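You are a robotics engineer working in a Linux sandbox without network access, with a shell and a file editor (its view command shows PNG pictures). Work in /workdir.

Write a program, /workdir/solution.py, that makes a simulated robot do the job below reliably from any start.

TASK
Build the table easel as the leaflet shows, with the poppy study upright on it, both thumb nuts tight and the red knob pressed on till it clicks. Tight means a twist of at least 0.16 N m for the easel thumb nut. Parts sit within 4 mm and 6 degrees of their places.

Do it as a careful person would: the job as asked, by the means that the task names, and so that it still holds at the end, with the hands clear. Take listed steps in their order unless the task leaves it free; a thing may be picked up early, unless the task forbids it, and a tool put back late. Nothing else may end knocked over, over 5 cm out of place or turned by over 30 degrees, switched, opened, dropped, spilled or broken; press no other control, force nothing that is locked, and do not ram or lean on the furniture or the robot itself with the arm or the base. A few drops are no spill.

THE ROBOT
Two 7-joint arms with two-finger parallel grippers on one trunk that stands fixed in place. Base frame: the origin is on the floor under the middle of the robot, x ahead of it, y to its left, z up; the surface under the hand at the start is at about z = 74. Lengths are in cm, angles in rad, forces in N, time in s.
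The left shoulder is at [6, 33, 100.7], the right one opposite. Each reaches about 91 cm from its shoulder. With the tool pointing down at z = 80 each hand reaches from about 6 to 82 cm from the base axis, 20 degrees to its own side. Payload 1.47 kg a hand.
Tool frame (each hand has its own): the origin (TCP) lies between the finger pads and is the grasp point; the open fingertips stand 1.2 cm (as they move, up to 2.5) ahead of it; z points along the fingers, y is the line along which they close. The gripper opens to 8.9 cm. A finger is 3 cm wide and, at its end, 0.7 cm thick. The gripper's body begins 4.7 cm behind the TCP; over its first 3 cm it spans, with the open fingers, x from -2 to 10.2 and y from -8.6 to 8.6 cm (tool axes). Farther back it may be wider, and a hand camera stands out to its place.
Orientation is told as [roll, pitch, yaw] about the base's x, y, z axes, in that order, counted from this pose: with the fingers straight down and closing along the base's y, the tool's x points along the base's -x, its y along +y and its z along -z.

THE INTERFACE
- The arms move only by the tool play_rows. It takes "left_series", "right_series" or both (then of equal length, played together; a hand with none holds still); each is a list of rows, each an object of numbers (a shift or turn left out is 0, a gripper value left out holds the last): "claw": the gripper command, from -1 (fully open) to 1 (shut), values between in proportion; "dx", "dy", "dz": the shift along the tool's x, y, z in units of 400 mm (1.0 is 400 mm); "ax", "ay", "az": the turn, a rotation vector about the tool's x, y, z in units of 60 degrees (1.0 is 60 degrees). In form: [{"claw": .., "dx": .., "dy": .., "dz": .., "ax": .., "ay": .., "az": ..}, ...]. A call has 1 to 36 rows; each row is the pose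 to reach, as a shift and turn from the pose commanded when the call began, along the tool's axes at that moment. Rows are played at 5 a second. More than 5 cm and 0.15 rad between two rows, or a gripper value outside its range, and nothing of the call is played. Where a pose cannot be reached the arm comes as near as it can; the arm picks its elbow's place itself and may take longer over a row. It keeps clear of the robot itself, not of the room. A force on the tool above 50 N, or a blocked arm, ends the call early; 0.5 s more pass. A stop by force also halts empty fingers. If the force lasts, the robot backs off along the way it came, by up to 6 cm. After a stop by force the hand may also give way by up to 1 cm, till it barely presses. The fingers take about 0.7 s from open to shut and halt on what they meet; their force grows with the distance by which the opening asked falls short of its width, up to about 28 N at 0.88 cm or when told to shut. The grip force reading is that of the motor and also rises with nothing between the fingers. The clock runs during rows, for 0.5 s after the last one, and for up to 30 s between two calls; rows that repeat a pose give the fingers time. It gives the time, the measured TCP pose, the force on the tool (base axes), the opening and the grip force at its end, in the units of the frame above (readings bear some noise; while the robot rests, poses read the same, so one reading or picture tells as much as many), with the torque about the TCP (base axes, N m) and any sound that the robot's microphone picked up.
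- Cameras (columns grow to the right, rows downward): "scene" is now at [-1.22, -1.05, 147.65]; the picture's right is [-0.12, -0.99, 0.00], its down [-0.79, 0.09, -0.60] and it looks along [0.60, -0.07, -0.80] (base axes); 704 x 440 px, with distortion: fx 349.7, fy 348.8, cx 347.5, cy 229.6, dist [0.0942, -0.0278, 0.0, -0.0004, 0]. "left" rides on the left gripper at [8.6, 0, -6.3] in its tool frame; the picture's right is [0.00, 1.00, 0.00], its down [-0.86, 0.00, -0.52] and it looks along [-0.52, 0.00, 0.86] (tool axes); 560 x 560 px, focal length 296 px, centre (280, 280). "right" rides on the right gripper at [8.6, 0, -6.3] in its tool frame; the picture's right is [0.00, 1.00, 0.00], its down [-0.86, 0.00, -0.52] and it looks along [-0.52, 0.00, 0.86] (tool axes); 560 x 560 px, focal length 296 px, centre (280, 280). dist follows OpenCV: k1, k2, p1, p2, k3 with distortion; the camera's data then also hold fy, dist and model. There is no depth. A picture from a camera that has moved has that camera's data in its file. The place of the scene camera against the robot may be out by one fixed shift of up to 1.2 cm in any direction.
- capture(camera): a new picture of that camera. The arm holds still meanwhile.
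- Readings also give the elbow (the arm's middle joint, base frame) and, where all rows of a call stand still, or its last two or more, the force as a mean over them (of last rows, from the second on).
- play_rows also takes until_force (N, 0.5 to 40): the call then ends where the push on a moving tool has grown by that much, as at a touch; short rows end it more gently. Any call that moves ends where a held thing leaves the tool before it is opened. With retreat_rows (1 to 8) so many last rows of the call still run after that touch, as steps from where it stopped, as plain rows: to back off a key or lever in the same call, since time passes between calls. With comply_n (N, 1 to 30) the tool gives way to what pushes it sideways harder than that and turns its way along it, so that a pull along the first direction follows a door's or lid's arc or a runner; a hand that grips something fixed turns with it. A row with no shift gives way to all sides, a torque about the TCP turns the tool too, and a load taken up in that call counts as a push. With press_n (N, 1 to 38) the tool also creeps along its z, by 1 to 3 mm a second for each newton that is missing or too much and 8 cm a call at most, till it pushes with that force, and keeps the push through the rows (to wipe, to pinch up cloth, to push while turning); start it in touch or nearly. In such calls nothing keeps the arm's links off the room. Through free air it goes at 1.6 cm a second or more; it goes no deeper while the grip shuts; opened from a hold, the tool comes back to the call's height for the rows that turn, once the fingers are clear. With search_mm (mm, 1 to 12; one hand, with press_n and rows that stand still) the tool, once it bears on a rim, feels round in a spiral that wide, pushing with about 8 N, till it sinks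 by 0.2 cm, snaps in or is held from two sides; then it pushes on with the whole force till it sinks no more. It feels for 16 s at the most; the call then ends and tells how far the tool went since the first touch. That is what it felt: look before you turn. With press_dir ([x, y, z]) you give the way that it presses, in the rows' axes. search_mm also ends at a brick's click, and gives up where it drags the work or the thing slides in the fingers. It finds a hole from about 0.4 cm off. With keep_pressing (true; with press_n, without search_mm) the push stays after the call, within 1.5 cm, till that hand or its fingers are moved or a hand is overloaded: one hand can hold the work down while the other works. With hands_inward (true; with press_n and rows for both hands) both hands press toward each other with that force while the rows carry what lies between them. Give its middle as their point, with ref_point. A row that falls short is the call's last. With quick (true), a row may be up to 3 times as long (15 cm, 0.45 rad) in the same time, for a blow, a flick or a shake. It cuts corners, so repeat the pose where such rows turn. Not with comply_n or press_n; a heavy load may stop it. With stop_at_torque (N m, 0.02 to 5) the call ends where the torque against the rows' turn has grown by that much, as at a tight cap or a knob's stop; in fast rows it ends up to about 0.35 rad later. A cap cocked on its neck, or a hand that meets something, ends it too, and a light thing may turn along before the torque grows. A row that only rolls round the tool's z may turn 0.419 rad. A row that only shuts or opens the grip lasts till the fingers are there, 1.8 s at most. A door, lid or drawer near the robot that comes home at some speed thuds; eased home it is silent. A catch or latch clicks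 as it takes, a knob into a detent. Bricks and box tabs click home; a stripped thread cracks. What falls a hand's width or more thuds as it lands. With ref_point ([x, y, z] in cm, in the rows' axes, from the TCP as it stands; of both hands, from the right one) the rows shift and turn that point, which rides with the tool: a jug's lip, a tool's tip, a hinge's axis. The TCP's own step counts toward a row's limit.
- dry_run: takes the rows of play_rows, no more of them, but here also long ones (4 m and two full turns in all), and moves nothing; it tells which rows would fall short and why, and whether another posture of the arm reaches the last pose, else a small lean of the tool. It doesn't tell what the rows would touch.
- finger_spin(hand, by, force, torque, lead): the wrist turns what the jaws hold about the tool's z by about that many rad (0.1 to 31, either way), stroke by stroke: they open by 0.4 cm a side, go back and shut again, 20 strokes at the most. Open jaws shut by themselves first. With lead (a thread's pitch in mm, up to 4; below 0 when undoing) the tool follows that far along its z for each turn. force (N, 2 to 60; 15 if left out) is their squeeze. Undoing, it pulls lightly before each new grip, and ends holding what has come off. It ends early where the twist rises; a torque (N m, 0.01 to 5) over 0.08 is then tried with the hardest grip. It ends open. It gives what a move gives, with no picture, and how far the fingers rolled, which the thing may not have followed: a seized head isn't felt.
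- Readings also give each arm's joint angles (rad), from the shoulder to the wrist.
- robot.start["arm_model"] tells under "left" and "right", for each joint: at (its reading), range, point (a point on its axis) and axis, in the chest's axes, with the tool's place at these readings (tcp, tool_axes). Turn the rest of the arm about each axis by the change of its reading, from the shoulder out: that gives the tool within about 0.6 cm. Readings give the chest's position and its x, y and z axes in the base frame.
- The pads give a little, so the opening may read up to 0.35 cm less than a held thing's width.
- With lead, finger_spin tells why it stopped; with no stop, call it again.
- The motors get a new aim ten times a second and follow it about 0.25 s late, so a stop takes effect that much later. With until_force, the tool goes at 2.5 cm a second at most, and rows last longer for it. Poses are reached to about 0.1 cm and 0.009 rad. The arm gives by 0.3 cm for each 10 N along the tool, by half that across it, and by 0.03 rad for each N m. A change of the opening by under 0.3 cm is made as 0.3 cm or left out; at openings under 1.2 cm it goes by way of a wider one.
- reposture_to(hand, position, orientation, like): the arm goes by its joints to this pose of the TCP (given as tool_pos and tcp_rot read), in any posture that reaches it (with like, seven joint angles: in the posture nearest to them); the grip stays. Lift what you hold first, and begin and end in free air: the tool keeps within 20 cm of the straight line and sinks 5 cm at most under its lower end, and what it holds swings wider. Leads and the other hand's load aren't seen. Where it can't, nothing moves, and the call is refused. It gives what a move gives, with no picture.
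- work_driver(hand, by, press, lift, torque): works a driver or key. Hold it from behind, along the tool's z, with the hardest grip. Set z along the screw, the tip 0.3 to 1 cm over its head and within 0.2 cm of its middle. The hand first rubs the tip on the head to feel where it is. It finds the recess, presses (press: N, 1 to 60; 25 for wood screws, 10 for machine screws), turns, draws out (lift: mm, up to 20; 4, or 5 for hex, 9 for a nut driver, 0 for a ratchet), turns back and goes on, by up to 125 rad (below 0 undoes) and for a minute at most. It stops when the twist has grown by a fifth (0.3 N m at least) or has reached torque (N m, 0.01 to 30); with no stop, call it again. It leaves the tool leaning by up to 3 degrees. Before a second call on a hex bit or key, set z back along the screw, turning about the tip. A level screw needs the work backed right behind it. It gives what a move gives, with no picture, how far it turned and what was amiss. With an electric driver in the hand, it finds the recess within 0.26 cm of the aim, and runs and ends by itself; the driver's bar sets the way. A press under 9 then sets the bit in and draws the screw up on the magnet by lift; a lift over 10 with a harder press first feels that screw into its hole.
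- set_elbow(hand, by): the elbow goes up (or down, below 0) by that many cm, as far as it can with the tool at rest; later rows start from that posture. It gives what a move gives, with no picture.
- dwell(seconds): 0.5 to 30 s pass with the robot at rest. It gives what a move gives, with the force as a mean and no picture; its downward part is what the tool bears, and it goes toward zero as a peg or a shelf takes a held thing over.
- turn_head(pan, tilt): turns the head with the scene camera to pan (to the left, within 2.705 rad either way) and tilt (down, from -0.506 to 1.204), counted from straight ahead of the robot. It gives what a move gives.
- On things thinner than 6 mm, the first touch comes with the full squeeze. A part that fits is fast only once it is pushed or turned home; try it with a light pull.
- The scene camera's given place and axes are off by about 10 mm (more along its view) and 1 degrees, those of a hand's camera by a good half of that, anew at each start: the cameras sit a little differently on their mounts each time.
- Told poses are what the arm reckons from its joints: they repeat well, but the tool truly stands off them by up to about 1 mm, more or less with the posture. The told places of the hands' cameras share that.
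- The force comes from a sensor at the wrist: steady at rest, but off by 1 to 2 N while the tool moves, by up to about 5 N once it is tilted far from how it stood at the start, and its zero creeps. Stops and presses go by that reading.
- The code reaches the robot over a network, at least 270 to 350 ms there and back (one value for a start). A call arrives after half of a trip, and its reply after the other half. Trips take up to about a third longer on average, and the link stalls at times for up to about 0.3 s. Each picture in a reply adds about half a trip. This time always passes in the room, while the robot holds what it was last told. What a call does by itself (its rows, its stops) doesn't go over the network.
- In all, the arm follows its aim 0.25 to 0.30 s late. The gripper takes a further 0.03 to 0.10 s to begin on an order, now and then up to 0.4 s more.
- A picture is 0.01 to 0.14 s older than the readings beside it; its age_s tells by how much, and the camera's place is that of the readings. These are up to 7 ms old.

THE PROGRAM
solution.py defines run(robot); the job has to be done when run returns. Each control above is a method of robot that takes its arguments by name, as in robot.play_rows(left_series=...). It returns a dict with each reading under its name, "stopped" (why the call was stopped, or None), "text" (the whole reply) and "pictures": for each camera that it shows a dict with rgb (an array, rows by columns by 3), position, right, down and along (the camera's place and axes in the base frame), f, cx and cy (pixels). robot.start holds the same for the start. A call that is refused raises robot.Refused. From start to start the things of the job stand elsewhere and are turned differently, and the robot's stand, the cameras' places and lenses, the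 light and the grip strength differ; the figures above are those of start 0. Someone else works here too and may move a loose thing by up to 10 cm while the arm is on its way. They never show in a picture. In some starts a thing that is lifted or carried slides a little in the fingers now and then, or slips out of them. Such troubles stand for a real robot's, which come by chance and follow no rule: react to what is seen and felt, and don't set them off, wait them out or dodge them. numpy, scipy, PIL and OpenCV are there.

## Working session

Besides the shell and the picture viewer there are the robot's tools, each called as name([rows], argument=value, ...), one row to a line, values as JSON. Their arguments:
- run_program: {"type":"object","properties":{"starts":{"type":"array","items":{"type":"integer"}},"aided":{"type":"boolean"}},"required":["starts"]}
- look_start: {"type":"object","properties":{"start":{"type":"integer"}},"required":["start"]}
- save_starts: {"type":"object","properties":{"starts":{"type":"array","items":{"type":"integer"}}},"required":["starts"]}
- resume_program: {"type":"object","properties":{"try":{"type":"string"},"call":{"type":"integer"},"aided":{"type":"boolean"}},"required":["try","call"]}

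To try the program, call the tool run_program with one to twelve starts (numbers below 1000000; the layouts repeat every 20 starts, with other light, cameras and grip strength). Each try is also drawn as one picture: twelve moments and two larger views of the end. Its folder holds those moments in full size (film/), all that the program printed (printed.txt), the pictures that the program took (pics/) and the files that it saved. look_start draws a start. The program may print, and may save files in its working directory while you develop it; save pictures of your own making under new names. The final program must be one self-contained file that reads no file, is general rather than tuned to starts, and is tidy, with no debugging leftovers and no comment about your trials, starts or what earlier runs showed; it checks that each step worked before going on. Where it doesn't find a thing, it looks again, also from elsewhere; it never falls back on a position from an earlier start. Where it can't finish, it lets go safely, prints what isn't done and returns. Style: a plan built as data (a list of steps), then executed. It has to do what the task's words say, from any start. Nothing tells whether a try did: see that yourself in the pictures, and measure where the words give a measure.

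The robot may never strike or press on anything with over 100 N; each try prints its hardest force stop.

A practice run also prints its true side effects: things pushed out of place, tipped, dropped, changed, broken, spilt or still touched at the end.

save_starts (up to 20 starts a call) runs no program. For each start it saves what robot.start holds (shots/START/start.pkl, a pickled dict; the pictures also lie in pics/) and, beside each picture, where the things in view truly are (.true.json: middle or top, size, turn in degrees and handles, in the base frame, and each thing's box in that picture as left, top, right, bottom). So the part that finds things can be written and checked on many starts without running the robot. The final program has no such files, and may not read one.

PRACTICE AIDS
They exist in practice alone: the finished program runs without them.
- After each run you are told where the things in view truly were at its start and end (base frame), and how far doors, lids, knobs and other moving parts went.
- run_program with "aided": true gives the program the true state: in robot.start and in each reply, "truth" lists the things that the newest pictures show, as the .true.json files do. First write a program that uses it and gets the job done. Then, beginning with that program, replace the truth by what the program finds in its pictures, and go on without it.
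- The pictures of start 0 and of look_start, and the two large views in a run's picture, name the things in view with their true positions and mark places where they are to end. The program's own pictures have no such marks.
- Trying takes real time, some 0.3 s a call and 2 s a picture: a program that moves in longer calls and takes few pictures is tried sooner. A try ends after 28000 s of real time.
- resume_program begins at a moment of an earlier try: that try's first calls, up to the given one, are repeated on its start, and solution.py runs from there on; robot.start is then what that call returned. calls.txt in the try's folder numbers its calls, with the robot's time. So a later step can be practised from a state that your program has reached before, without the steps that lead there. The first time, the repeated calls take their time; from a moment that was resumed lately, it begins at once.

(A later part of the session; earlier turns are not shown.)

```bash
cd /workdir; cat dev.py | head -40; cat > w2.py <<'E'
from rp import *
import glob
rows=[]
for d in sorted(glob.glob('runs/01[6-9]_start*')+glob.glob('runs/02*_start*')):
    try: R=Replay(d)
    except Exception as e: print(d,e); continue
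    b=R.b; last=R.start
    if 'arm_model' not in last: continue
    for e in R.o[1:]:
        if e[1]=='reposture_to':
            for a in b.arms: a.read(last)
            arm=b.arms[e[2]['hand']=='right']; o=b.other(arm); q0=arm.joints.copy(); like=np.array(e[2]['like']); ok=isinstance(e[3],dict)
            qs=np.linspace(q0,like,25); T=arm.linkage.forward(qs)[0]; P=T[:,:3,3]; u=P[-1]-P[0]; s=np.clip((P-P[0])@u/max(u@u,1e-9),0,1)
            dev=np.linalg.norm(P-P[0]-s[:,None]*u,axis=1).max(); sink=min(P[0,2],P[-1,2])-P[:,2].min()
            go=np.minimum(arm.hand().gaps(T,o.boxes(),20),arm.linkage.gaps(qs,o.boxes(),20))
            gt=np.minimum(arm.hand().gaps(T,b.trunk[:2],20),arm.linkage.links(qs).clearance(b.trunk[:2],20).reshape(-1,4)[:,2:].min(1))
            rows.append(dict(run=d[5:],n=e[0],side=arm.side,ok=ok,q0=q0,like=like,q1=np.array(e[3][arm.side+'_joint angles']) if ok else None,dev=dev,sink=sink,go=go,gt=gt,text=str(e[3])[:70] if not ok else e[3]['stopped'],dt=e[3]['time_s']-last['time_s'] if ok else 0,P=P))
        if isinstance(e[3],dict) and 'left_tool_pos' in e[3]: last=e[3]
pickle.dump(rows,open('v/swings.pkl','wb')); print(len(rows))
E
time python3 w2.py; cat > w3.py <<'E'
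import pickle,numpy as np
np.set_printoptions(precision=2,suppress=True,linewidth=200)
rows=pickle.load(open('v/swings.pkl','rb'))
for r in rows:
    if not r['ok'] or abs(r['q1']-r['like']).max()>0.3:
        print(r['run'],r['n'],r['side'][0],'like',r['like'],'diff',None if not r['ok'] else abs(r['q1']-r['like']).max().round(2),'dev %.0f sink %.0f'%(r['dev'],r['sink']),'other %.1f/%.1f trunk %.1f/%.1f'%(r['go'].min(),r['go'][-1],r['gt'].min(),r['gt'][-1]),(r['text'] or '')[:30])
d=np.array([r['dev'] for r in rows]); s=np.array([r['sink'] for r in rows]); print((d>20).sum(),(d>15).sum(),(s>5).sum(),(s>3).sum())
E
python3 w3.py
```

```text
"""development helpers (not part of the solution)"""
import glob,pickle,json,sys,os,time
import numpy as np, cv2
from geo import load, loadpic
def source(parts=None):
    return ''.join(open(f).read() for f in sorted(glob.glob('/workdir/src/[a-y]_*.py')) if parts is None or os.path.basename(f)[0] in parts)
def overlay(sightings,scale=2,crop=None,view=None,gamma=0.8):
    v=view or sightings[0].view
    im=cv2.resize(v.rgb[:,:,::-1],None,fx=scale,fy=scale,interpolation=cv2.INTER_CUBIC); im=(255*(im/255.)**gamma).astype(np.uint8).copy()
    allp=[]
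    for s in sightings:
        if s.view is not v or not len(s): continue
        px,n,_=s.linearise([]); allp.append(px)
        for p,m,t in zip(px,s.miss,s.trust):
            c=(0,255,0) if abs(m)<1.2 and t>0.3 else (0,0,255)
            cv2.circle(im,tuple(np.round(((p+.5)*scale-.5)*16).astype(int)),14,c,-1,cv2.LINE_AA,4)
    if crop is True and allp:
        a=np.vstack(allp); lo=np.maximum(a.min(0)-15,0); hi=a.max(0)+15; crop=(lo[0],hi[0],lo[1],hi[1])
    if crop is not None and crop is not True:
        x0,x1,y0,y1=[int(k*scale) for k in crop]; im=im[y0:y1,x0:x1]
    return im
def tile(ims,out,width=2000,labels=None):
    rows=[];cur=[];w=0
    for k,i in enumerate(ims):
        if labels is not None:
            i=i.copy(); cv2.putText(i,str(labels[k]),(3,14),0,0.5,(0,0,0),3); cv2.putText(i,str(labels[k]),(3,14),0,0.5,(0,255,255),1)
        if cur and w+i.shape[1]>width: rows.append(cur);cur=[];w=0
        cur.append(i);w+=i.shape[1]+3
    rows.append(cur); R=[]
    for r in rows:
        h=max(i.shape[0] for i in r); R.append(np.hstack([np.pad(i,((0,h-i.shape[0]+3),(0,3),(0,0))) for i in r]))
    w=max(r.shape[1] for r in R); cv2.imwrite(out,np.vstack([np.pad(r,((0,0),(0,w-r.shape[1]),(0,0))) for r in R]))
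np.set_printoptions(precision=3,suppress=True,linewidth=200)
def log(d):
    f=open(d+'/log.pkl','rb'); o=[]
    while 1:
        try: o.append(pickle.load(f))
        except (EOFError,pickle.UnpicklingError): break
    files=sorted((g for g in glob.glob(d+'/pics/*.png') if int(os.path.basename(g).split('_')[0])>0),key=lambda g:int(os.path.basename(g).split('_')[0]))
    caps=[e for e in o if e[1]=='capture' and isinstance(e[3],dict)]
3919
016_start20 234 l like [ 1.3   0.99  0.15  1.66  1.52 -1.29 -2.26] diff None dev 17 sink 0 other 3.5/4.2 trunk 0.5/0.5 it found no way there; nothing
016_start25 65 l like [ 0.08  0.56  0.16  1.63  1.31  1.33 -2.16] diff None dev 3 sink 0 other 6.8/6.8 trunk 18.6/20.0 it found no way there; nothing
016_start25 566 r like [ 0.57  0.02 -0.01  1.54  0.01  1.34  0.44] diff 0.37 dev 8 sink 0 other 20.0/20.0 trunk 14.7/14.7 
016_start28 91 l like [ 0.15  0.38  0.1   1.88  1.25  1.48 -2.27] diff None dev 5 sink 0 other 7.1/7.1 trunk 20.0/20.0 it found no way there; nothing
016_start28 282 r like [ 0.56  0.26  0.05  1.46 -1.09 -0.43  0.67] diff None dev 18 sink 0 other 20.0/20.0 trunk 17.3/17.3 it found no way there; nothing
016_start28 284 r like [ 0.56  0.26  0.05  1.46 -1.09 -0.43  0.67] diff None dev 5 sink 0 other 20.0/20.0 trunk 17.3/17.3 it found no way there; nothing
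016_start30 202 r like [ 0.43  0.01  0.06  2.48  0.87 -0.31  1.33] diff None dev 7 sink 0 other 8.1/15.5 trunk 14.3/15.7 it found no way there; nothing
016_start30 203 r like [ 0.39 -0.12  0.12  2.62  0.08  0.01 -0.27] diff None dev 2 sink 0 other 8.1/9.9 trunk 14.3/15.2 it found no way there; nothing
016_start30 206 r like [ 0.43  0.01  0.06  2.48  0.87 -0.31  1.33] diff None dev 2 sink 0 other 9.3/15.5 trunk 14.9/15.7 it found no way there; nothing
016_start30 208 r like [ 0.43  0.01  0.06  2.48  0.87 -0.31  1.33] diff None dev 0 sink 0 other 10.0/15.5 trunk 15.0/15.7 it found no way there; nothing
016_start30 235 l like [ 1.15  1.09  0.12  1.55  1.45 -1.21 -2.29] diff None dev 15 sink 0 other 8.8/11.3 trunk 2.5/2.5 it found no way there; nothing
016_start30 256 r like [ 0.83 -0.    0.03  1.9   0.04  1.04 -0.68] diff 0.31 dev 1 sink 0 other 17.3/17.3 trunk 10.2/10.2 
016_start32 26 l like [ 0.03  0.22  0.03  2.09 -0.03  0.86  0.6 ] diff 0.54 dev 4 sink 0 other 20.0/20.0 trunk 10.5/19.3 stopped (left hand): the held 
016_start35 94 l like [ 0.03  0.01  0.12  2.21 -1.55 -0.56  0.52] diff None dev 14 sink 0 other 20.0/20.0 trunk 17.7/18.3 it found no way there; nothing
016_start35 96 l like [ 0.03  0.01  0.12  2.21 -1.55 -0.56  0.52] diff None dev 4 sink 0 other 20.0/20.0 trunk 18.0/18.3 it found no way there; nothing
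016_start37 298 r like [ 0.59  0.83 -0.02  0.52 -0.    1.6  -1.17] diff None dev 1 sink 0 other 20.0/20.0 trunk 20.0/20.0 it found no way there; nothing
016_start37 301 r like [ 1.05  1.17 -0.04  0.55 -0.08  1.36 -2.1 ] diff None dev 3 sink 0 other -0.3/-0.3 trunk 15.9/15.9 it found no way there; nothing
016_start39 84 l like [ 0.24  0.13 -0.04  2.26 -0.68 -0.36  0.36] diff None dev 8 sink 0 other 20.0/20.0 trunk 17.9/18.0 it found no way there; nothing
016_start39 182 r like [0.09 0.72 0.06 1.48 0.46 1.05 1.2 ] diff None dev 30 sink 0 other 8.9/11.2 trunk 7.7/20.0 it found no way there; nothing
016_start39 183 r like [-0.33 -0.04  0.3   1.99 -0.7   0.13  0.2 ] diff None dev 9 sink 0 other 8.9/20.0 trunk 7.7/19.3 it found no way there; nothing
016_start39 184 r like [-0.54 -0.41  0.42  2.25 -1.28 -0.32 -0.31] diff None dev 2 sink 0 other 8.4/17.4 trunk 7.7/14.7 it found no way there; nothing
016_start39 187 r like [-0.33 -0.04  0.3   1.99 -0.7   0.13  0.2 ] diff None dev 3 sink 0 other 17.3/20.0 trunk 14.8/19.3 it found no way there; nothing
016_start39 278 l like [ 0.61  0.14 -0.13  1.81 -1.52 -0.48  0.47] diff None dev 17 sink 0 other 20.0/20.0 trunk 16.2/16.4 it found no way there; nothing
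016_start39 280 l like [ 0.61  0.14 -0.13  1.81 -1.52 -0.48  0.47] diff None dev 5 sink 0 other 20.0/20.0 trunk 16.3/16.4 it found no way there; nothing
016_start39 330 l like [ 0.4   0.35 -0.04  2.45 -0.71 -1.17  0.81] diff 0.88 dev 23 sink 0 other 3.6/6.9 trunk 16.9/16.9 
019_start40 93 l like [ 0.05  0.48  0.12  1.75  1.21  1.52 -2.23] diff None dev 4 sink 0 other 20.0/20.0 trunk 20.0/20.0 it found no way there; nothing
019_start40 214 r like [ 0.39 -0.05 -0.01  2.51  0.09 -0.16  0.5 ] diff None dev 4 sink 0 other 9.4/13.4 trunk 15.4/16.7 it found no way there; nothing
019_start40 216 r like [ 0.39 -0.05 -0.01  2.51  0.09 -0.16  0.5 ] diff None dev 1 sink 0 other 10.1/13.4 trunk 15.9/16.7 it found no way there; nothing
019_start40 219 r like [ 0.35  0.57  0.05  2.31  0.19 -0.62  1.86] diff None dev 1 sink 0 other 11.2/11.9 trunk 16.3/17.9 it found no way there; nothing
019_start40 246 l like [ 1.14  0.93  0.11  1.58  1.56 -1.24 -2.42] diff None dev 16 sink 0 other 6.2/7.7 trunk 6.7/6.7 it found no way there; nothing
019_start41 110 l like [ 0.44  0.52  0.12  2.46 -0.68 -1.14  0.06] diff None dev 7 sink 0 other 10.5/13.1 trunk 13.6/15.1 it found no way there; nothing
019_start41 349 l like [-0.6  -1.09 -0.04  2.3  -0.36  0.81  0.13] diff 2.1 dev 4 sink 0 other 20.0/20.0 trunk 11.1/11.1 
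019_start41 374 l like [-0.25  0.9   0.44  1.94 -1.73 -1.28 -0.02] diff 0.5 dev 2 sink 0 other 5.2/7.3 trunk 20.0/20.0 
019_start41 501 l like [-0.1   0.65  0.24  2.11 -1.44 -1.24 -0.33] diff 1.44 dev 15 sink 0 other 3.8/7.6 trunk 20.0/20.0 
019_start41 527 r like [ 0.08  0.32  0.03  2.01  0.49  1.23 -2.48] diff None dev 2 sink 0 other 13.8/13.8 trunk 19.0/20.0 it found no way there; nothing
019_start42 36 r like [ 0.53  0.43  0.04  1.79 -0.02  0.92  0.33] diff 0.58 dev 6 sink 0 other 20.0/20.0 trunk 19.1/19.1 stopped (right hand): the forc
019_start43 38 l like [ 0.18  0.57  0.18  1.63  1.45  1.11 -2.13] diff None dev 5 sink 0 other 7.1/7.1 trunk 17.4/20.0 it found no way there; nothing
019_start43 79 l like [ 0.25  0.82  0.05  1.89 -1.46 -1.2   0.45] diff None dev 12 sink 0 other 20.0/20.0 trunk 18.5/20.0 it found no way there; nothing
019_start43 257 l like [ 0.24  0.53 -0.03  1.4  -1.73 -1.31  1.26] diff None dev 26 sink 0 other 10.7/11.1 trunk 20.0/20.0 it found no way there; nothing
019_start43 259 l like [ 0.24  0.53 -0.03  1.4  -1.73 -1.31  1.26] diff None dev 8 sink 0 other 10.1/11.1 trunk 20.0/20.0 it found no way there; nothing
019_start44 261 r like [0.01 0.   0.03 2.11 0.75 0.89 0.77] diff None dev 5 sink 0 other 16.3/18.5 trunk 18.5/18.5 it found no way there; nothing
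019_start45 272 l like [ 0.46  0.24 -0.01  1.77 -0.95 -0.84  0.75] diff None dev 20 sink 0 other 20.0/20.0 trunk 17.1/18.2 it found no way there; nothing
019_start45 548 l like [ 1.54  0.08 -0.26  2.38  1.5  -1.35  0.87] diff None dev 14 sink 1 other 4.2/5.6 trunk 1.0/1.0 it found no way there; nothing
019_start45 550 l like [ 1.54  0.08 -0.26  2.38  1.5  -1.35  0.87] diff None dev 3 sink 1 other 4.1/5.6 trunk 1.0/1.0 it found no way there; nothing
019_start45 783 r like [ 0.9   0.43 -0.02  1.86 -0.09  0.72  0.56] diff 0.39 dev 2 sink 0 other 20.0/20.0 trunk 11.6/11.7 stopped (right hand): the forc
019_start46 91 l like [ 0.14  0.23  0.04  2.18 -1.23 -0.41  0.47] diff None dev 12 sink 0 other 9.9/9.9 trunk 18.4/18.4 it found no way there; nothing
019_start46 93 l like [ 0.14  0.23  0.04  2.18 -1.23 -0.41  0.47] diff None dev 3 sink 0 other 9.9/9.9 trunk 18.3/18.4 it found no way there; nothing
019_start46 234 r like [-0.06  0.27 -0.06  1.16  0.38  0.78  1.56] diff None dev 13 sink 0 other 11.3/20.0 trunk 14.6/20.0 it found no way there; nothing
019_start46 235 r like [ 0.85 -0.12 -0.58  1.91  1.17  0.1   1.37] diff None dev 4 sink 0 other 11.3/20.0 trunk 14.6/19.1 it found no way there; nothing
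019_start46 237 r like [ 0.85 -0.12 -0.58  1.91  1.17  0.1   1.37] diff None dev 1 sink 0 other 14.7/20.0 trunk 19.1/19.1 it found no way there; nothing
019_start46 268 r like [-0.38 -0.97  0.66  2.41 -1.1   0.87  0.9 ] diff None dev 14 sink 0 other 6.3/10.5 trunk 2.4/2.4 it found no way there; nothing
019_start46 273 l like [ 1.84 -0.01 -0.6   2.56  1.37 -0.95 -0.64] diff 0.63 dev 3 sink 0 other 7.8/10.7 trunk 2.2/2.2 
019_start46 274 l like [ 1.81  1.1  -0.43  2.25  1.36 -1.23 -0.22] diff None dev 2 sink 0 other 7.3/7.4 trunk -5.5/-5.5 it found no way there; nothing
019_start46 276 l like [ 1.81  1.1  -0.43  2.25  1.36 -1.23 -0.22] diff None dev 1 sink 0 other 7.1/7.4 trunk -5.5/-5.5 it found no way there; nothing
019_start46 278 l like [ 1.81  1.1  -0.43  2.25  1.36 -1.23 -0.22] diff None dev 0 sink 0 other 7.1/7.4 trunk -5.5/-5.5 it found no way there; nothing
019_start46 333 l like [ 0.28  0.28 -0.02  1.84 -1.48 -0.88  1.06] diff None dev 19 sink 0 other 9.2/10.3 trunk 17.2/20.0 it found no way there; nothing
019_start46 335 l like [ 0.28  0.28 -0.02  1.84 -1.48 -0.88  1.06] diff None dev 5 sink 0 other 9.2/10.4 trunk 18.5/20.0 it found no way there; nothing
019_start47 80 l like [ 0.12  0.56  0.18  1.64  1.41  1.18 -2.15] diff None dev 3 sink 0 other 20.0/20.0 trunk 20.0/20.0 it found no way there; nothing
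019_start47 107 l like [-0.02  0.35 -0.03  1.91 -1.56 -0.54  0.48] diff None dev 9 sink 0 other 20.0/20.0 trunk 17.1/20.0 it found no way there; nothing
019_start47 109 l like [-0.02  0.35 -0.03  1.91 -1.56 -0.54  0.48] diff None dev 4 sink 0 other 20.0/20.0 trunk 20.0/20.0 it found no way there; nothing
019_start47 208 r like [ 0.19  0.51 -0.01  1.85  0.62  0.78  1.35] diff None dev 9 sink 0 other 10.4/11.2 trunk 16.4/20.0 it found no way there; nothing
019_start47 209 r like [0.19 0.12 0.05 1.94 1.18 0.32 1.14] diff None dev 2 sink 0 other 20.0/20.0 trunk 16.4/17.9 it found no way there; nothing
019_start47 359 l like [ 0.29  0.62  0.06  2.25 -0.39 -1.22 -0.78] diff 1.42 dev 1 sink 0 other 3.4/3.5 trunk 18.8/19.2 
019_start47 483 l like [-0.08  0.55  0.08  1.74  0.64  1.36 -2.4 ] diff None dev 10 sink 1 other 6.6/16.7 trunk 20.0/20.0 it found no way there; nothing
019_start48 86 l like [ 0.15  0.38  0.1   1.89  1.26  1.48 -2.27] diff None dev 4 sink 0 other 20.0/20.0 trunk 18.1/20.0 it found no way there; nothing
019_start49 321 r like [0.19 0.39 0.08 2.06 0.68 0.56 1.57] diff None dev 10 sink 0 other 10.3/11.2 trunk 12.2/20.0 it found no way there; nothing
019_start49 322 r like [ 0.01 -0.04  0.23  2.09  1.23  0.15  1.55] diff None dev 2 sink 0 other 20.0/20.0 trunk 12.2/17.9 it found no way there; nothing
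019_start49 349 r like [-0.21 -0.36  0.06  2.27  1.52  0.28  1.32] diff None dev 6 sink 0 other 14.9/20.0 trunk 15.9/19.2 it found no way there; nothing
019_start49 381 r like [ 0.94  0.3  -0.01  1.4  -0.09  1.45  1.42] diff 0.41 dev 2 sink 0 other 8.3/18.7 trunk 10.6/10.6 stopped (right hand): the held
019_start50 85 l like [ 0.1   0.53  0.14  1.67  1.21  1.5  -2.2 ] diff None dev 4 sink 0 other 20.0/20.0 trunk 20.0/20.0 it found no way there; nothing
019_start50 203 l like [ 1.22  1.09  0.16  1.47  1.55 -1.3  -2.37] diff None dev 18 sink 0 other 4.9/6.2 trunk 3.2/3.2 it found no way there; nothing
019_start50 359 r like [-0.23  0.59  0.19  2.38 -1.2  -1.23 -0.21] diff 0.71 dev 18 sink 0 other 3.5/5.4 trunk 18.1/18.2 
019_start51 112 l like [ 0.11  0.27  0.04  2.11 -1.35 -0.59  0.65] diff None dev 14 sink 0 other 20.0/20.0 trunk 18.0/19.3 it found no way there; nothing
019_start51 114 l like [ 0.11  0.27  0.04  2.11 -1.35 -0.59  0.65] diff None dev 4 sink 0 other 20.0/20.0 trunk 18.2/19.3 it found no way there; nothing
020_start53 94 l like [ 0.14  0.6   0.18  1.58  1.32  1.28 -2.13] diff None dev 4 sink 0 other 20.0/20.0 trunk 18.1/20.0 it found no way there; nothing
020_start53 457 l like [-0.05  0.76  0.27  2.16 -0.93 -1.24  0.98] diff 1.72 dev 24 sink 1 other 4.9/5.1 trunk 19.2/20.0 
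020_start54 197 l like [ 0.73  0.03 -0.18  2.48  0.8   0.4   1.72] diff 0.3 dev 0 sink 0 other 9.0/9.0 trunk 14.8/14.8 
020_start54 348 l like [-0.08  0.33 -0.06  2.02 -1.69 -1.04  0.74] diff None dev 22 sink 0 other 20.0/20.0 trunk 20.0/20.0 it found no way there; nothing
020_start54 350 l like [-0.08  0.33 -0.06  2.02 -1.69 -1.04  0.74] diff None dev 5 sink 0 other 20.0/20.0 trunk 20.0/20.0 it found no way there; nothing
020_start55 27 r like [-0.09 -0.03 -0.08  1.6   0.11  0.94 -0.54] diff 0.37 dev 9 sink 0 other 20.0/20.0 trunk 13.4/20.0 
020_start55 90 l like [ 0.32  0.72 -0.01  1.01 -1.38 -0.47  0.74] diff None dev 15 sink 0 other 20.0/20.0 trunk 16.8/20.0 it found no way there; nothing
020_start55 92 l like [ 0.32  0.72 -0.01  1.01 -1.38 -0.47  0.74] diff None dev 4 sink 0 other 20.0/20.0 trunk 20.0/20.0 it found no way there; nothing
020_start55 208 r like [0.16 0.71 0.02 1.46 0.28 1.33 1.72] diff None dev 27 sink 0 other 8.4/11.7 trunk 11.6/20.0 it found no way there; nothing
020_start55 209 r like [-0.4   0.07  0.49  2.06 -1.09  0.3   0.65] diff None dev 9 sink 0 other 8.4/19.8 trunk 11.6/19.3 it found no way there; nothing
020_start55 211 r like [-0.4   0.07  0.49  2.06 -1.09  0.3   0.65] diff None dev 3 sink 0 other 9.4/19.9 trunk 17.4/19.3 it found no way there; nothing
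020_start55 212 r like [-0.54 -0.09  0.61  2.21 -1.43  0.05  0.38] diff None dev 1 sink 0 other 9.4/16.4 trunk 17.4/18.8 it found no way there; nothing
020_start55 295 l like [ 0.09  0.42  0.    1.58 -1.73 -1.31  1.2 ] diff None dev 25 sink 0 other 20.0/20.0 trunk 20.0/20.0 it found no way there; nothing
020_start55 297 l like [ 0.09  0.42  0.    1.58 -1.73 -1.31  1.2 ] diff None dev 7 sink 0 other 20.0/20.0 trunk 20.0/20.0 it found no way there; nothing
020_start55 298 l like [ 0.17  0.43  0.01  1.62 -1.27 -0.68  0.98] diff None dev 2 sink 0 other 20.0/20.0 trunk 20.0/20.0 it found no way there; nothing
020_start56 140 l like [-0.36 -0.04  0.01  2.56 -1.39 -0.75  0.28] diff None dev 3 sink 0 other 20.0/20.0 trunk 19.0/20.0 it found no way there; nothing
020_start56 142 l like [-0.36 -0.04  0.01  2.56 -1.39 -0.75  0.28] diff None dev 1 sink 0 other 20.0/20.0 trunk 20.0/20.0 it found no way there; nothing
020_start56 397 l like [-0.15  0.29 -0.02  2.29 -0.72 -0.77  0.04] diff None dev 15 sink 0 other 11.3/11.3 trunk 18.2/20.0 it found no way there; nothing
020_start56 528 l like [ 0.33  0.44 -0.12  0.8  -0.1   1.24 -0.86] diff None dev 4 sink 0 other 20.0/20.0 trunk 20.0/20.0 it found no way there; nothing
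020_start57 439 r like [-0.34  0.76  0.41  2.21 -1.18 -1.26  0.31] diff 1.72 dev 25 sink 3 other 4.3/4.7 trunk 18.0/20.0 
020_start57 490 r like [ 0.26  0.3  -0.07  2.21 -1.91 -0.41  1.34] diff None dev 13 sink 0 other 3.3/6.6 trunk 18.3/18.3 it found no way there; nothing
020_start57 492 r like [ 0.26  0.3  -0.07  2.21 -1.91 -0.41  1.34] diff None dev 4 sink 0 other 3.3/6.6 trunk 18.3/18.3 it found no way there; nothing
020_start58 196 r like [0.17 0.86 0.03 1.21 0.35 1.34 1.99] diff None dev 4 sink 0 other 11.6/11.6 trunk 18.4/20.0 it found no way there; nothing
020_start58 222 l like [ 1.21  1.04  0.14  1.58  1.57 -1.3  -2.29] diff None dev 13 sink 0 other 5.4/7.8 trunk 3.3/3.3 it found no way there; nothing
020_start58 473 r like [-0.38  0.78  0.44  2.27 -1.01 -1.27 -0.5 ] diff 2.52 dev 23 sink 3 other 4.6/7.0 trunk 18.4/19.4 
020_start59 53 l like [ 0.32  1.08 -0.18  1.3  -1.31 -1.17  0.82] diff None dev 9 sink 0 other 20.0/20.0 trunk 19.0/20.0 it found no way there; nothing
020_start59 161 r like [0.09 0.64 0.05 1.41 0.44 1.18 1.27] diff None dev 22 sink 0 other 9.0/11.9 trunk 10.2/20.0 it found no way there; nothing
020_start59 162 r like [-0.38  0.01  0.4   2.12 -0.83  0.31  0.14] diff None dev 6 sink 0 other 8.2/20.0 trunk 10.2/18.6 it found no way there; nothing
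020_start59 163 r like [-0.61 -0.31  0.58  2.48 -1.47 -0.12 -0.43] diff None dev 2 sink 0 other 7.9/10.8 trunk 10.2/17.1 it found no way there; nothing
020_start59 165 r like [-0.61 -0.31  0.58  2.48 -1.47 -0.12 -0.43] diff None dev 0 sink 0 other 7.9/10.8 trunk 14.6/17.1 it found no way there; nothing
020_start59 167 r like [-0.38  0.01  0.4   2.12 -0.83  0.31  0.14] diff None dev 2 sink 0 other 10.9/20.0 trunk 16.6/18.6 it found no way there; nothing
020_start59 486 l like [ 1.23  0.47 -0.13  2.4   0.89 -1.25 -0.57] diff 2.04 dev 11 sink 0 other 4.7/7.2 trunk 4.5/4.5 
020_start60 241 l like [ 1.13  0.87  0.12  1.71  1.51 -1.22 -2.35] diff None dev 14 sink 0 other 7.0/8.3 trunk 6.0/6.0 it found no way there; nothing
020_start61 206 r like [ 0.05  0.51  0.04  2.32 -0.79 -0.54  2.05] diff None dev 11 sink 0 other 9.3/9.3 trunk 14.0/20.0 it found no way there; nothing
020_start61 259 r like [-0.37 -0.72  0.02  2.42 -1.22 -0.24  2.07] diff None dev 18 sink 0 other 20.0/20.0 trunk 12.3/17.2 it found no way there; nothing
020_start62 73 l like [ 0.19  0.92 -0.01  1.54 -1.52 -1.21  0.71] diff None dev 18 sink 0 other 20.0/20.0 trunk 20.0/20.0 it found no way there; nothing
020_start62 100 l like [-0.1   0.29  0.08  2.29 -1.29 -0.83  0.39] diff None dev 15 sink 0 other 14.4/17.7 trunk 19.1/19.3 it found no way there; nothing
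020_start62 188 r like [ 0.52 -0.43 -0.21  2.61  0.53  0.61  0.3 ] diff None dev 2 sink 0 other 9.3/10.7 trunk 13.3/18.7 it found no way there; nothing
020_start62 528 l like [-0.23  0.74  0.43  2.18 -1.41 -1.27 -0.27] diff 2.5 dev 29 sink 3 other 3.7/3.8 trunk 19.1/20.0 
020_start63 66 l like [ 0.25  0.76  0.04  1.9  -1.48 -1.19  0.5 ] diff None dev 16 sink 0 other 5.7/7.2 trunk 18.5/20.0 it found no way there; nothing
020_start63 67 l like [ 0.1   0.24  0.02  2.07 -0.73 -0.41  0.29] diff None dev 4 sink 0 other 20.0/20.0 trunk 18.5/19.4 it found no way there; nothing
020_start63 331 r like [ 0.14  0.   -0.11  2.48 -2.59 -0.81 -0.62] diff None dev 13 sink 0 other 20.0/20.0 trunk 13.0/15.0 it found no way there; nothing
020_start63 332 r like [ 0.34 -0.33 -0.11  2.34 -2.05 -0.23 -0.05] diff None dev 3 sink 0 other 20.0/20.0 trunk 13.0/18.6 it found no way there; nothing
59 124 4 16
real	0m17.231s
user	0m16.202s
sys	0m0.380s
```

```bash
cd /workdir; cat > w3.py <<'E'
import pickle,numpy as np
np.set_printoptions(precision=2,suppress=True,linewidth=200)
rows=[r for r in pickle.load(open('v/swings.pkl','rb')) if not(r['ok'] and r['text'])]
from geo import load
print(np.array(load(0)['arm_model']['left']['range']).T)
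diff=np.array([abs(r['q1']-r['like']).max() if r['ok'] else -1 for r in rows]); go=np.array([r['go'].min() for r in rows]); ge=np.array([r['go'][-1] for r in rows]); q=np.array([r['like'] for r in rows]); q0=np.array([r['q0'] for r in rows]); dev=np.array([r['dev'] for r in rows]); dt=np.array([r['dt'] for r in rows])
for a,b in((-2,-1.15),(-1.15,-.8),(-.8,0),(0,1),(1,3)):
    print('q5',a,b,end=': ')
    for c,d in((-9,4),(4,5),(5,6),(6,8),(8,12),(12,99)):
        m=(q[:,5]>a)&(q[:,5]<=b)&(go>c)&(go<=d); print(f'[{c},{d}] n{m.sum()} d{(diff[m]>.45).sum()} r{(diff[m]<0).sum()}',end='  ')
    print()
for a,b in((0,5),(5,10),(10,14),(14,17),(17,20),(20,23),(23,50)):
    m=(dev>a)&(dev<=b); print('dev',a,b,m.sum(),'diff',(diff[m]>.45).sum(),'refused',(diff[m]<0).sum())
ok=(diff>=0)&(diff<.45); L=abs(q-q0).max(1)
for a,b in((0,.3),(.3,.6),(.6,1),(1,1.5),(1.5,2),(2,3),(3,9)):
    m=ok&(L>a)&(L<=b); print('len',a,b,m.sum(),np.percentile(dt[m]-L[m]/.75,[0,5,50,95,100]))
for r,d,l in zip(rows,diff,L):
    if r['ok'] and r['dev']>19 and d<.45: print(r['run'],r['n'],'dev %.0f'%r['dev'],'len %.1f'%l,'dt %.1f'%r['dt'],end=' | ')
E
python3 w3.py; python3 - <<'E'
from rp import *
R=Replay('020_start61'); print(R.L[240][3]['text'][-400:]); print({k:v for k,v in R.L[240][3].items() if not k.startswith(('left','right','text'))})
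R=Replay('020_start53'); print({k:v for k,v in R.L[457][3].items() if not k.startswith(('left','right','text'))})
E
```

```text
[[-3.05 -2.02 -3.05 -0.05 -3.05 -1.66 -3.05]
 [ 3.05  2.06  3.05  3.16  3.05  3.11  3.05]]
q5 -2 -1.15: [-9,4] n16 d5 r1  [4,5] n14 d4 r3  [5,6] n9 d1 r2  [6,8] n23 d0 r5  [8,12] n14 d0 r3  [12,99] n25 d0 r5  
q5 -1.15 -0.8: [-9,4] n11 d0 r0  [4,5] n7 d0 r0  [5,6] n9 d0 r0  [6,8] n21 d1 r0  [8,12] n18 d0 r3  [12,99] n20 d0 r5  
q5 -0.8 0: [-9,4] n19 d0 r2  [4,5] n8 d0 r0  [5,6] n8 d0 r0  [6,8] n20 d0 r2  [8,12] n60 d0 r11  [12,99] n94 d0 r19  
q5 0 1: [-9,4] n94 d0 r0  [4,5] n61 d0 r0  [5,6] n64 d0 r0  [6,8] n133 d0 r1  [8,12] n185 d0 r12  [12,99] n662 d1 r6  
q5 1 3: [-9,4] n224 d0 r1  [4,5] n127 d0 r0  [5,6] n129 d0 r0  [6,8] n258 d0 r4  [8,12] n291 d0 r4  [12,99] n1282 d0 r8  
dev 0 5 3050 diff 4 refused 49
dev 5 10 557 diff 0 refused 16
dev 10 14 142 diff 1 refused 10
dev 14 17 65 diff 1 refused 9
dev 17 20 33 diff 1 refused 7
dev 20 23 18 diff 1 refused 2
dev 23 50 40 diff 4 refused 4
len 0 0.3 388 [ 0.85  0.99  1.61  3.29 14.91]
len 0.3 0.6 589 [ 0.8   0.9   1.34  2.85 12.75]
len 0.6 1 873 [ 0.77  0.87  1.56  3.02 16.64]
len 1 1.5 806 [ 0.67  0.77  1.44  4.52 14.71]
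len 1.5 2 494 [0.55 0.68 1.24 2.1  7.26]
len 2 3 231 [ 0.31  0.51  1.11  2.57 12.5 ]
len 3 9 416 [-0.09  0.32  0.64  6.15 14.67]
016_start25 389 dev 22 len 2.7 dt 4.5 | 016_start25 402 dev 22 len 2.7 dt 5.6 | 016_start28 167 dev 20 len 2.1 dt 4.1 | 016_start28 200 dev 28 len 3.0 dt 4.7 | 016_start28 244 dev 57 len 1.9 dt 4.6 | 016_start28 254 dev 28 len 2.5 dt 4.4 | 016_start28 272 dev 29 len 2.5 dt 5.4 | 016_start37 272 dev 26 len 2.5 dt 4.4 | 016_start37 297 dev 26 len 2.5 dt 5.9 | 016_start37 309 dev 23 len 1.8 dt 3.1 | 016_start38 119 dev 19 len 2.0 dt 4.0 | 016_start39 247 dev 20 len 2.4 dt 4.2 | 016_start39 327 dev 31 len 2.7 dt 5.0 | 019_start40 97 dev 26 len 2.5 dt 4.3 | 019_start40 190 dev 21 len 2.1 dt 4.6 | 019_start40 274 dev 20 len 2.9 dt 11.5 | 019_start43 314 dev 36 len 2.8 dt 4.9 | 019_start45 41 dev 19 len 1.5 dt 2.8 | 019_start45 258 dev 29 len 4.6 dt 6.2 | 019_start45 260 dev 23 len 4.2 dt 6.4 | 019_start45 361 dev 23 len 2.1 dt 4.5 | 019_start45 400 dev 24 len 2.6 dt 5.0 | 019_start45 413 dev 24 len 2.6 dt 6.2 | 019_start46 110 dev 28 len 2.7 dt 5.8 | 019_start46 259 dev 27 len 2.3 dt 5.8 | 019_start46 298 dev 20 len 2.0 dt 3.4 | 019_start46 401 dev 30 len 2.7 dt 5.2 | 019_start46 490 dev 23 len 2.6 dt 5.1 | 019_start47 84 dev 20 len 2.3 dt 4.0 | 019_start47 106 dev 20 len 2.3 dt 4.7 | 019_start47 381 dev 22 len 1.7 dt 4.4 | 019_start50 391 dev 41 len 2.8 dt 4.5 | 019_start50 424 dev 43 len 2.7 dt 4.8 | 019_start51 395 dev 23 len 4.2 dt 6.3 | 020_start52 420 dev 28 len 2.4 dt 3.8 | 020_start52 422 dev 31 len 1.3 dt 3.8 | 020_start52 669 dev 30 len 2.6 dt 4.5 | 020_start53 213 dev 20 len 2.1 dt 3.8 | 020_start54 116 dev 19 len 2.2 dt 3.8 | 020_start55 146 dev 25 len 2.1 dt 3.9 | 020_start56 168 dev 27 len 2.8 dt 4.7 | 020_start56 252 dev 19 len 1.9 dt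 5.6 | 020_start56 424 dev 24 len 2.7 dt 5.5 | 020_start57 454 dev 20 len 1.6 dt 4.3 | 020_start57 466 dev 24 len 2.7 dt 4.7 | 020_start58 242 dev 21 len 2.5 dt 4.6 | 020_start58 487 dev 44 len 2.5 dt 5.1 | 020_start58 521 dev 21 len 2.6 dt 4.7 | 020_start59 280 dev 20 len 1.6 dt 3.5 | 020_start61 246 dev 30 len 4.0 dt 6.3 | 020_start61 263 dev 33 len 2.8 dt 4.6 | 020_start61 287 dev 29 len 4.1 dt 6.4 | 020_start62 593 dev 24 len 2.1 dt 3.4 | 020_start63 88 dev 20 len 2.0 dt 3.4 | 020_start63 342 dev 21 len 1.5 dt 3.5 | 002, -0.206, 0.021]
right_contact_force: [-0.6, 2.0, -0.4]
right_torque: [-0.07, -0.14, -0.18]
right_opening: 8.88
right_gripper_force: 0.1
right_joint angles: [-0.887, -0.436, 0.677, 2.702, -2.602, -0.651, -0.661]
right_elbow: [3.12, -24.21, 128.98]
chest position: [0.0, 0.0, 100.71]
chest axes: [[1.0, -0.0001, 0.0], [0.0001, 1.0, 0.0], [0.0, 0.0, 1.0]]
head pan, tilt: [-0.361, 0.988]
heard: thud
{'stopped': None, 'time_s': 445.6, 'chest position': [0.0, 0.0, 100.71], 'chest axes': [[1.0, -0.0001, 0.0], [0.0001, 1.0, 0.0], [0.0, 0.0, 1.0]], 'head pan, tilt': [-0.361, 0.988], 'heard': 'thud', 'pictures': {}}
{'stopped': None, 'time_s': 763.2, 'chest position': [-0.0, 0.01, 100.7], 'chest axes': [[1.0, 0.0, 0.0], [0.0, 1.0, 0.0], [0.0, 0.0, 1.0]], 'head pan, tilt': [-0.148, 0.96], 'heard': 'thud', 'pictures': {}}
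```

```bash
cd /workdir; cat > w3.py <<'E'
from rp import *
rows=[r for r in pickle.load(open('v/swings.pkl','rb')) if not(r['ok'] and r['text'])]
st=load(0); L={s:Linkage(st,s) for s in('left','right')}
out=[]
for r in rows:
    l=L[r['side']]; qs=np.linspace(r['q0'],r['like'],13); T,p,_=l.forward(qs); B=l.links(qs); low=(B.middle-B.extent())[:,2].reshape(-1,4)-74
    d=abs(r['q1']-r['like']).max() if r['ok'] else -1
    out.append((d,low[-1,2:].min(),p[-1,5,2]-74,T[-1,2,2],r['like'][5],r['go'][-1],r['go'].min(),r['dev'],r))
print('diffs');
for o in out:
    if o[0]>.45: print(o[-1]['run'],o[-1]['n'],np.round(o[:-1],2),'q1',o[-1]['q1'].round(2))
print('others, low');
for o in sorted(out,key=lambda o:o[2])[:45]:
    print(o[-1]['run'],o[-1]['n'],np.round(o[:-1],2))
E
python3 w3.py
```

```text
diffs
016_start39 330 [ 0.88 16.46 22.54 -0.15 -1.17  6.9   3.62 22.91] q1 [ 1.18  0.56 -0.92  2.4  -0.67 -1.39  1.16]
019_start41 349 [ 2.1  47.25 64.19 -0.4   0.81 20.   20.    4.28] q1 [-1.96 -0.76  0.22  1.76 -2.17 -1.25  2.22]
019_start41 374 [ 0.5   6.35 13.51  0.01 -1.28  7.29  5.19  1.59] q1 [ 0.19  0.83 -0.06  1.94 -1.48 -1.6  -0.03]
019_start41 501 [ 1.44 11.88 18.43 -0.11 -1.24  7.63  3.85 15.5 ] q1 [-1.16  1.73  1.42  2.42 -0.99  0.2  -1.51]
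019_start46 273 [ 0.63 23.62 31.8  -0.4  -0.95 10.69  7.82  3.18] q1 [ 1.21 -0.01  0.03  2.56  1.36 -0.94 -0.64]
019_start47 359 [ 1.42 10.99 16.65 -0.09 -1.22  3.46  3.37  1.09] q1 [ 1.32  1.37 -1.35  2.15 -0.12 -1.5   0.44]
019_start50 359 [ 0.71 10.26 15.98 -0.17 -1.23  5.43  3.51 18.04] q1 [ 0.47  0.67 -0.52  2.34 -1.04 -1.57 -0.01]
020_start53 457 [ 1.72  7.24 13.51 -0.04 -1.24  5.08  4.93 24.2 ] q1 [-0.96  1.67  1.44  2.44 -0.08 -0.44 -0.74]
020_start57 439 [ 1.72  7.6  14.21  0.03 -1.26  4.66  4.27 25.33] q1 [-1.23  1.71  1.45  2.53 -0.13 -0.22 -1.41]
020_start58 473 [ 2.52  6.35 12.81  0.03 -1.27  6.96  4.55 23.33] q1 [ 1.93 -1.73 -1.75  2.54 -0.25 -0.4  -2.02]
020_start59 486 [ 2.04 13.98 19.77 -0.1  -1.25  7.2   4.72 11.39] q1 [-0.82 -1.49  1.55  2.62 -0.15 -0.55  1.22]
020_start62 528 [ 2.5   8.55 15.31  0.02 -1.27  3.77  3.72 28.59] q1 [ 2.   -1.5  -1.55  2.51  0.78  0.1  -2.78]
others, low
019_start46 274 [-1.   -2.3   3.26  0.   -1.23  7.39  7.27  1.69]
019_start46 276 [-1.   -2.3   3.26  0.   -1.23  7.41  7.11  0.9 ]
019_start46 278 [-1.   -2.3   3.26  0.   -1.23  7.4   7.1   0.32]
020_start56 604 [ 0.02 -0.91  6.01 -0.19 -1.29  7.78  7.78  0.8 ]
019_start40 69 [ 0.01  2.7   8.44 -0.4  -1.11  6.48  5.78  4.54]
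020_start54 247 [ 0.03  2.94  9.1  -0.29 -1.37 20.   20.    3.82]
020_start52 1020 [ 0.01  3.09  9.23 -0.18 -1.27  7.92  7.92  3.78]
020_start60 244 [ 0.    1.63  9.33 -0.35 -1.21 12.56  8.21  0.12]
016_start20 237 [ 0.01  1.62  9.45 -0.35 -1.22 11.94  4.1   0.24]
019_start40 249 [ 0.01  1.55  9.47 -0.34 -1.23 11.76  7.72  0.11]
020_start58 225 [ 0.01  1.65  9.6  -0.35 -1.23 11.53  7.72  0.05]
016_start30 235 [-1.    1.72  9.62 -0.35 -1.21 11.34  8.79 15.43]
016_start30 237 [ 0.    1.72  9.62 -0.35 -1.21 11.34  9.88  5.07]
020_start56 267 [ 0.02  3.77  9.77 -0.29 -1.2   8.85  8.85  1.48]
019_start46 277 [ 0.02  4.08  9.77 -0.19 -1.16  9.37  8.58  0.15]
019_start50 206 [ 0.01  1.74  9.87 -0.35 -1.23  9.84  6.17  0.05]
019_start44 98 [ 0.03  4.28 10.26 -0.47 -1.04  6.08  5.87  0.48]
019_start40 91 [ 0.    4.65 10.36 -0.4  -1.19 16.81 14.79  0.02]
019_start46 539 [ 0.01  5.04 10.41 -0.23 -1.21  8.02  7.67  0.86]
020_start60 104 [ 0.02  5.41 11.14 -0.34 -1.19  7.54  6.63  4.86]
020_start58 222 [-1.    3.38 11.28 -0.35 -1.3   7.8   5.41 13.01]
020_start58 224 [ 0.01  3.38 11.28 -0.35 -1.3   7.8   6.3   5.18]
019_start40 97 [ 0.03  4.65 11.32 -0.5  -1.04  4.85  4.71 25.75]
019_start50 203 [-1.    3.41 11.49 -0.35 -1.3   6.2   4.88 18.16]
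019_start50 205 [ 0.01  3.41 11.49 -0.35 -1.3   6.2   4.65  4.82]
019_start43 357 [ 0.01  5.18 11.61  0.04 -1.31  5.45  4.22  2.81]
019_start50 60 [ 0.01  5.67 11.75 -0.48 -1.    5.22  3.14  2.05]
020_start59 435 [ 0.03  5.61 12.08 -0.31 -1.12  6.37  6.12 17.48]
016_start20 234 [-1.    4.63 12.48 -0.34 -1.29  4.15  3.52 16.88]
016_start20 236 [ 0.01  4.63 12.48 -0.34 -1.29  4.15  3.42  3.97]
020_start61 264 [ 0.02  7.14 12.57 -0.28 -1.21  2.98  2.98  0.09]
020_start52 670 [ 0.02  6.18 12.65 -0.35 -1.17  6.85  6.31  2.73]
016_start39 192 [ 0.    6.83 12.69 -0.39 -1.   11.98 10.93  3.08]
020_start58 473 [ 2.52  6.35 12.81  0.03 -1.27  6.96  4.55 23.33]
020_start52 483 [ 0.04  6.13 12.87 -0.43 -1.12 11.28 11.28  0.09]
016_start28 96 [ 0.03  6.38 13.09 -0.43 -1.16  6.85  6.85  0.21]
019_start40 149 [ 0.02  5.75 13.1  -0.46 -0.83  3.83  3.83  1.08]
020_start52 508 [ 0.01  7.31 13.24 -0.48 -1.18  9.89  8.45  1.9 ]
019_start41 374 [ 0.5   6.35 13.51  0.01 -1.28  7.29  5.19  1.59]
020_start53 457 [ 1.72  7.24 13.51 -0.04 -1.24  5.08  4.93 24.2 ]
019_start51 225 [ 0.03  7.39 13.6  -0.38 -0.99  7.55  7.55  0.36]
019_start45 52 [ 0.03  6.83 13.77 -0.5  -0.88  5.17  5.17  9.97]
020_start61 263 [ 0.01  8.3  13.95 -0.28 -1.26  5.27  5.27 32.82]
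020_start56 253 [ 0.01  7.07 14.17 -0.42 -0.98  5.13  5.13  8.79]
020_start57 439 [ 1.72  7.6  14.21  0.03 -1.26  4.66  4.27 25.33]
```

```bash
cd /workdir; ./lg.sh 020_start54 "STEP mast" 62; echo; ./lg.sh 020_start54 "STEP right pin" 50 | grep -v measured
```

```text
 336 612.0 ==== STEP mast
 336 612.0 grasp mast left 3 0.300 [63.917 18.943 76.964]
 339 619.0 measured [[mast [149] 0.960]] 1.000 #108
 339 619.0 off by [0.085 0.000]
 342 624.2 still there 176 0.858 #109
 345 627.8 measured [[mast [143] 0.990]] 1.000 #110
 345 627.8 in hand [ 0.004 -0.057 0.04 0.002 -0.006 0.004]
 345 627.8 seating left 0.510 [0 0 10.700]
 348 632.1 refused reposture_to it found no way there; nothing moved
 350 635.0 refused reposture_to it found no way there; nothing moved
 353 640.5 viewpoints 85 31 [1.947 1.951 2.004]
 356 644.0 measured [[mast [144 163] 0.830] [ledge [65 528] 0.910] [base [7 183] 0.970]] 1.000 #111
 356 644.0 measured [[mast [143 162] 0.820] [ledge [65 528] 0.910] [base [7 183] 0.970]] 3.000 #112
 356 644.0 measured [[mast [146 162] 0.870] [ledge [65 528] 0.900] [base [7 183] 0.970]] 9.000 #113
 356 644.0 in hand [-0.111 -0.044 0.054 0.002 -0.01 0.004]
 356 644.0 line up [[-0.039 0.220 3.268]] [0.003 0.005 0.003]
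 357 648.2 pushed -0.440 of -0.450
 359 648.2 measured [[mast [146 176] 0.750] [ledge [54 512] 0.930] [base [21 185] 0.970]] 1.000 #114
 359 648.2 measured [[mast [149 177] 0.840] [ledge [54 511] 0.930] [base [21 185] 0.970]] 3.000 #115
 359 648.2 in hand [-0.591 -0.028 0.144 0.015 -0.013 -0.001]
 359 648.2 line up [[-0.139 0.144 0.075]] [0.004 0.003 0.02 ]
 360 651.4 pushed -0.460 of -0.450
 361 652.7 pushed -0.430 of -0.450
 363 652.7 measured [[mast [146 177] 0.850] [ledge [46 510] 0.910] [base [17 185] 0.980]] 1.000 #116
 363 652.7 in hand [-0.107 -0.015 0.002 0.024 -0.003 -0.005]
 363 652.7 line up [[-0.103 0.161 0.295]] [0.006 0.004 0.012]
 364 655.6 pushed -0.460 of -0.450
 366 655.6 measured [[mast [180 179] 0.760] [ledge [49 508] 0.910] [base [14 187] 0.970]] 1.000 #117
 366 655.6 measured [[mast [176 180] 0.840] [ledge [47 506] 0.920] [base [14 187] 0.950]] 3.000 #118
 366 655.6 measured [[mast [187 181] 0.750] [ledge [49 510] 0.920] [base [14 187] 0.970]] 9.000 #119
 366 655.6 in hand [-0.164 -0.019 0.021 0.026 -0.001 -0.005]
 366 655.6 line up [[0.069 0.045 0.437]] [ 0.002 -0.004 0.005]
 367 660.7 pushed 0.550 of 0.600
 368 662.8 left play_rows TOUCH 6 [2. 0.4 0. ] opening 1.990
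 368 662.8 pushed 0.550 of 1.200
 369 665.2 left play_rows TOUCH 8 [ 2. 0.7 -0.2] opening 1.990
 369 665.2 pushed 0.580 of 1.200
 371 668.8 left play_rows TOUCH 8 [ 1.9 0.2 -0.4] opening 1.990
 371 668.8 pushed 0.560 of 1.200
 373 672.8 left play_rows TOUCH 9 [ 1.8 0.2 -0.4] opening 1.990
 373 672.8 pushed 0.560 of 1.200
 375 676.2 left play_rows TOUCH 7 [ 2.1 0.3 -0.7] opening 1.990
 375 676.2 pushed 0.560 of 1.200
 377 680.0 left play_rows TOUCH 8 [ 1.8 0.5 -0.6] opening 1.990
 377 680.0 pushed 0.540 of 1.200
 377 680.0 viewpoints 28 23 [3.817 4.023 4.327]
 381 684.0 measured [[mast [183 159] 0.700] [base [24 253] 0.980]] 1.000 #120
 381 684.0 measured [[mast [180 159] 0.740] [base [24 253] 0.980]] 3.000 #121
 381 684.0 measured [[mast [161 159] 0.690] [base [24 253] 0.980]] 9.000 #122
 381 684.0 in hand [-0.117 -0.043 0.13 -0.01 0.01 0.007]
 381 684.0 line up [[0.173 -0.365 4.695]] [-0.013 -0.013 -0.04 ]
 382 688.5 pushed -0.480 of -0.450
 384 688.5 measured [[mast [135 158] 0.760] [base [42 248] 0.980]] 1.000 #123
 384 688.5 measured [[mast [151 159] 0.740] [base [39 249] 0.990]] 3.000 #124
 384 688.5 measured [[mast [173 157] 0.670] [base [39 249] 0.990]] 9.000 #125
 384 688.5 in hand [-0.014 -0.06 0.049 -0.004 0.006 0.007]
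 384 688.5 line up [[0.093 0.115 0.585]] [0. 0.001 0.004]
 385 691.5 pushed -0.490 of -0.450
 387 691.5 measured [[mast [134 159] 0.750] [base [43 249] 0.990]] 1.000 #126
 387 691.5 measured [[mast [132 158] 0.760] [base [47 250] 0.990]] 3.000 #127
 387 691.5 measured [[mast [168 162] 0.690] [base [43 248] 0.990]] 9.000 #128
 387 691.5 in hand [ 0.003 -0.052 0.049 -0.006 0.006 0.007]

 213 396.0 ==== STEP right pin
 213 396.0 grasp pin right 0 0.990 [ 45.36 -12.799 77.596]
 216 401.9 off by [0.130 0.003]
 219 407.2 still there 44 0.727 #55
 222 411.3 in hand [-0.077 0.011 -0.107 -0.001 0.005 -0.001]
 222 411.3 seating right 0.970 [0 -6.400 0]
 224 418.3 viewpoints 123 31 [1.411 1.814 1.889]
 226 418.3 in hand [ 0.017 0.005 -0.078 -0.003 -0.002 -0.007]
 226 418.3 line up [[0.038 -2.896 -0.105]] [ 0.005 0.002 -0. ]
 227 422.0 pushed -0.430 of -0.450
 229 422.0 in hand [-0.54 -0.009 0.305 -0.003 -0.043 -0.007]
 229 422.0 line up [[0.071 0.245 0.077]] [0.047 0.002 0.002]
 230 425.2 pushed -0.440 of -0.450
 231 426.5 pushed -0.480 of -0.450
 233 426.5 in hand [ 0.042 0.007 0.019 -0.002 -0.001 -0.004]
 233 426.5 line up [[0.072 -0.451 -0.081]] [ 0.004 -0.001 -0.003]
 234 431.4 pushed 0.650 of 0.600
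 235 433.9 pushed 2.950 of 2.900
 236 436.0 pushed 3.350 of 3.400
 236 436.0 left 0.048
 241 440.3 seated right pin [ 0.028 -0.855 -0.07 0.005 -0. 0.004] share 0.843 0.500 False
 241 440.3 viewpoints 209 31 [8.787 8.904 9.042]
 244 445.6 seated right pin [ 0.029 -0.856 -0.063 0.01 0. 0.003] share 0.805 0.500 False
 244 445.6 viewpoints 177 31 [ 9.901 10.156 10.443]
 248 453.4 seated right pin [ 0.007 -0.877 0.01 0.041 0. 0.01 ] share 0.848 0.500 False
 248 453.4 TROUBLE the pin is not in its place
 250 453.4 grasp pin right 0 0.190 [61.955 2.035 81.862]
```

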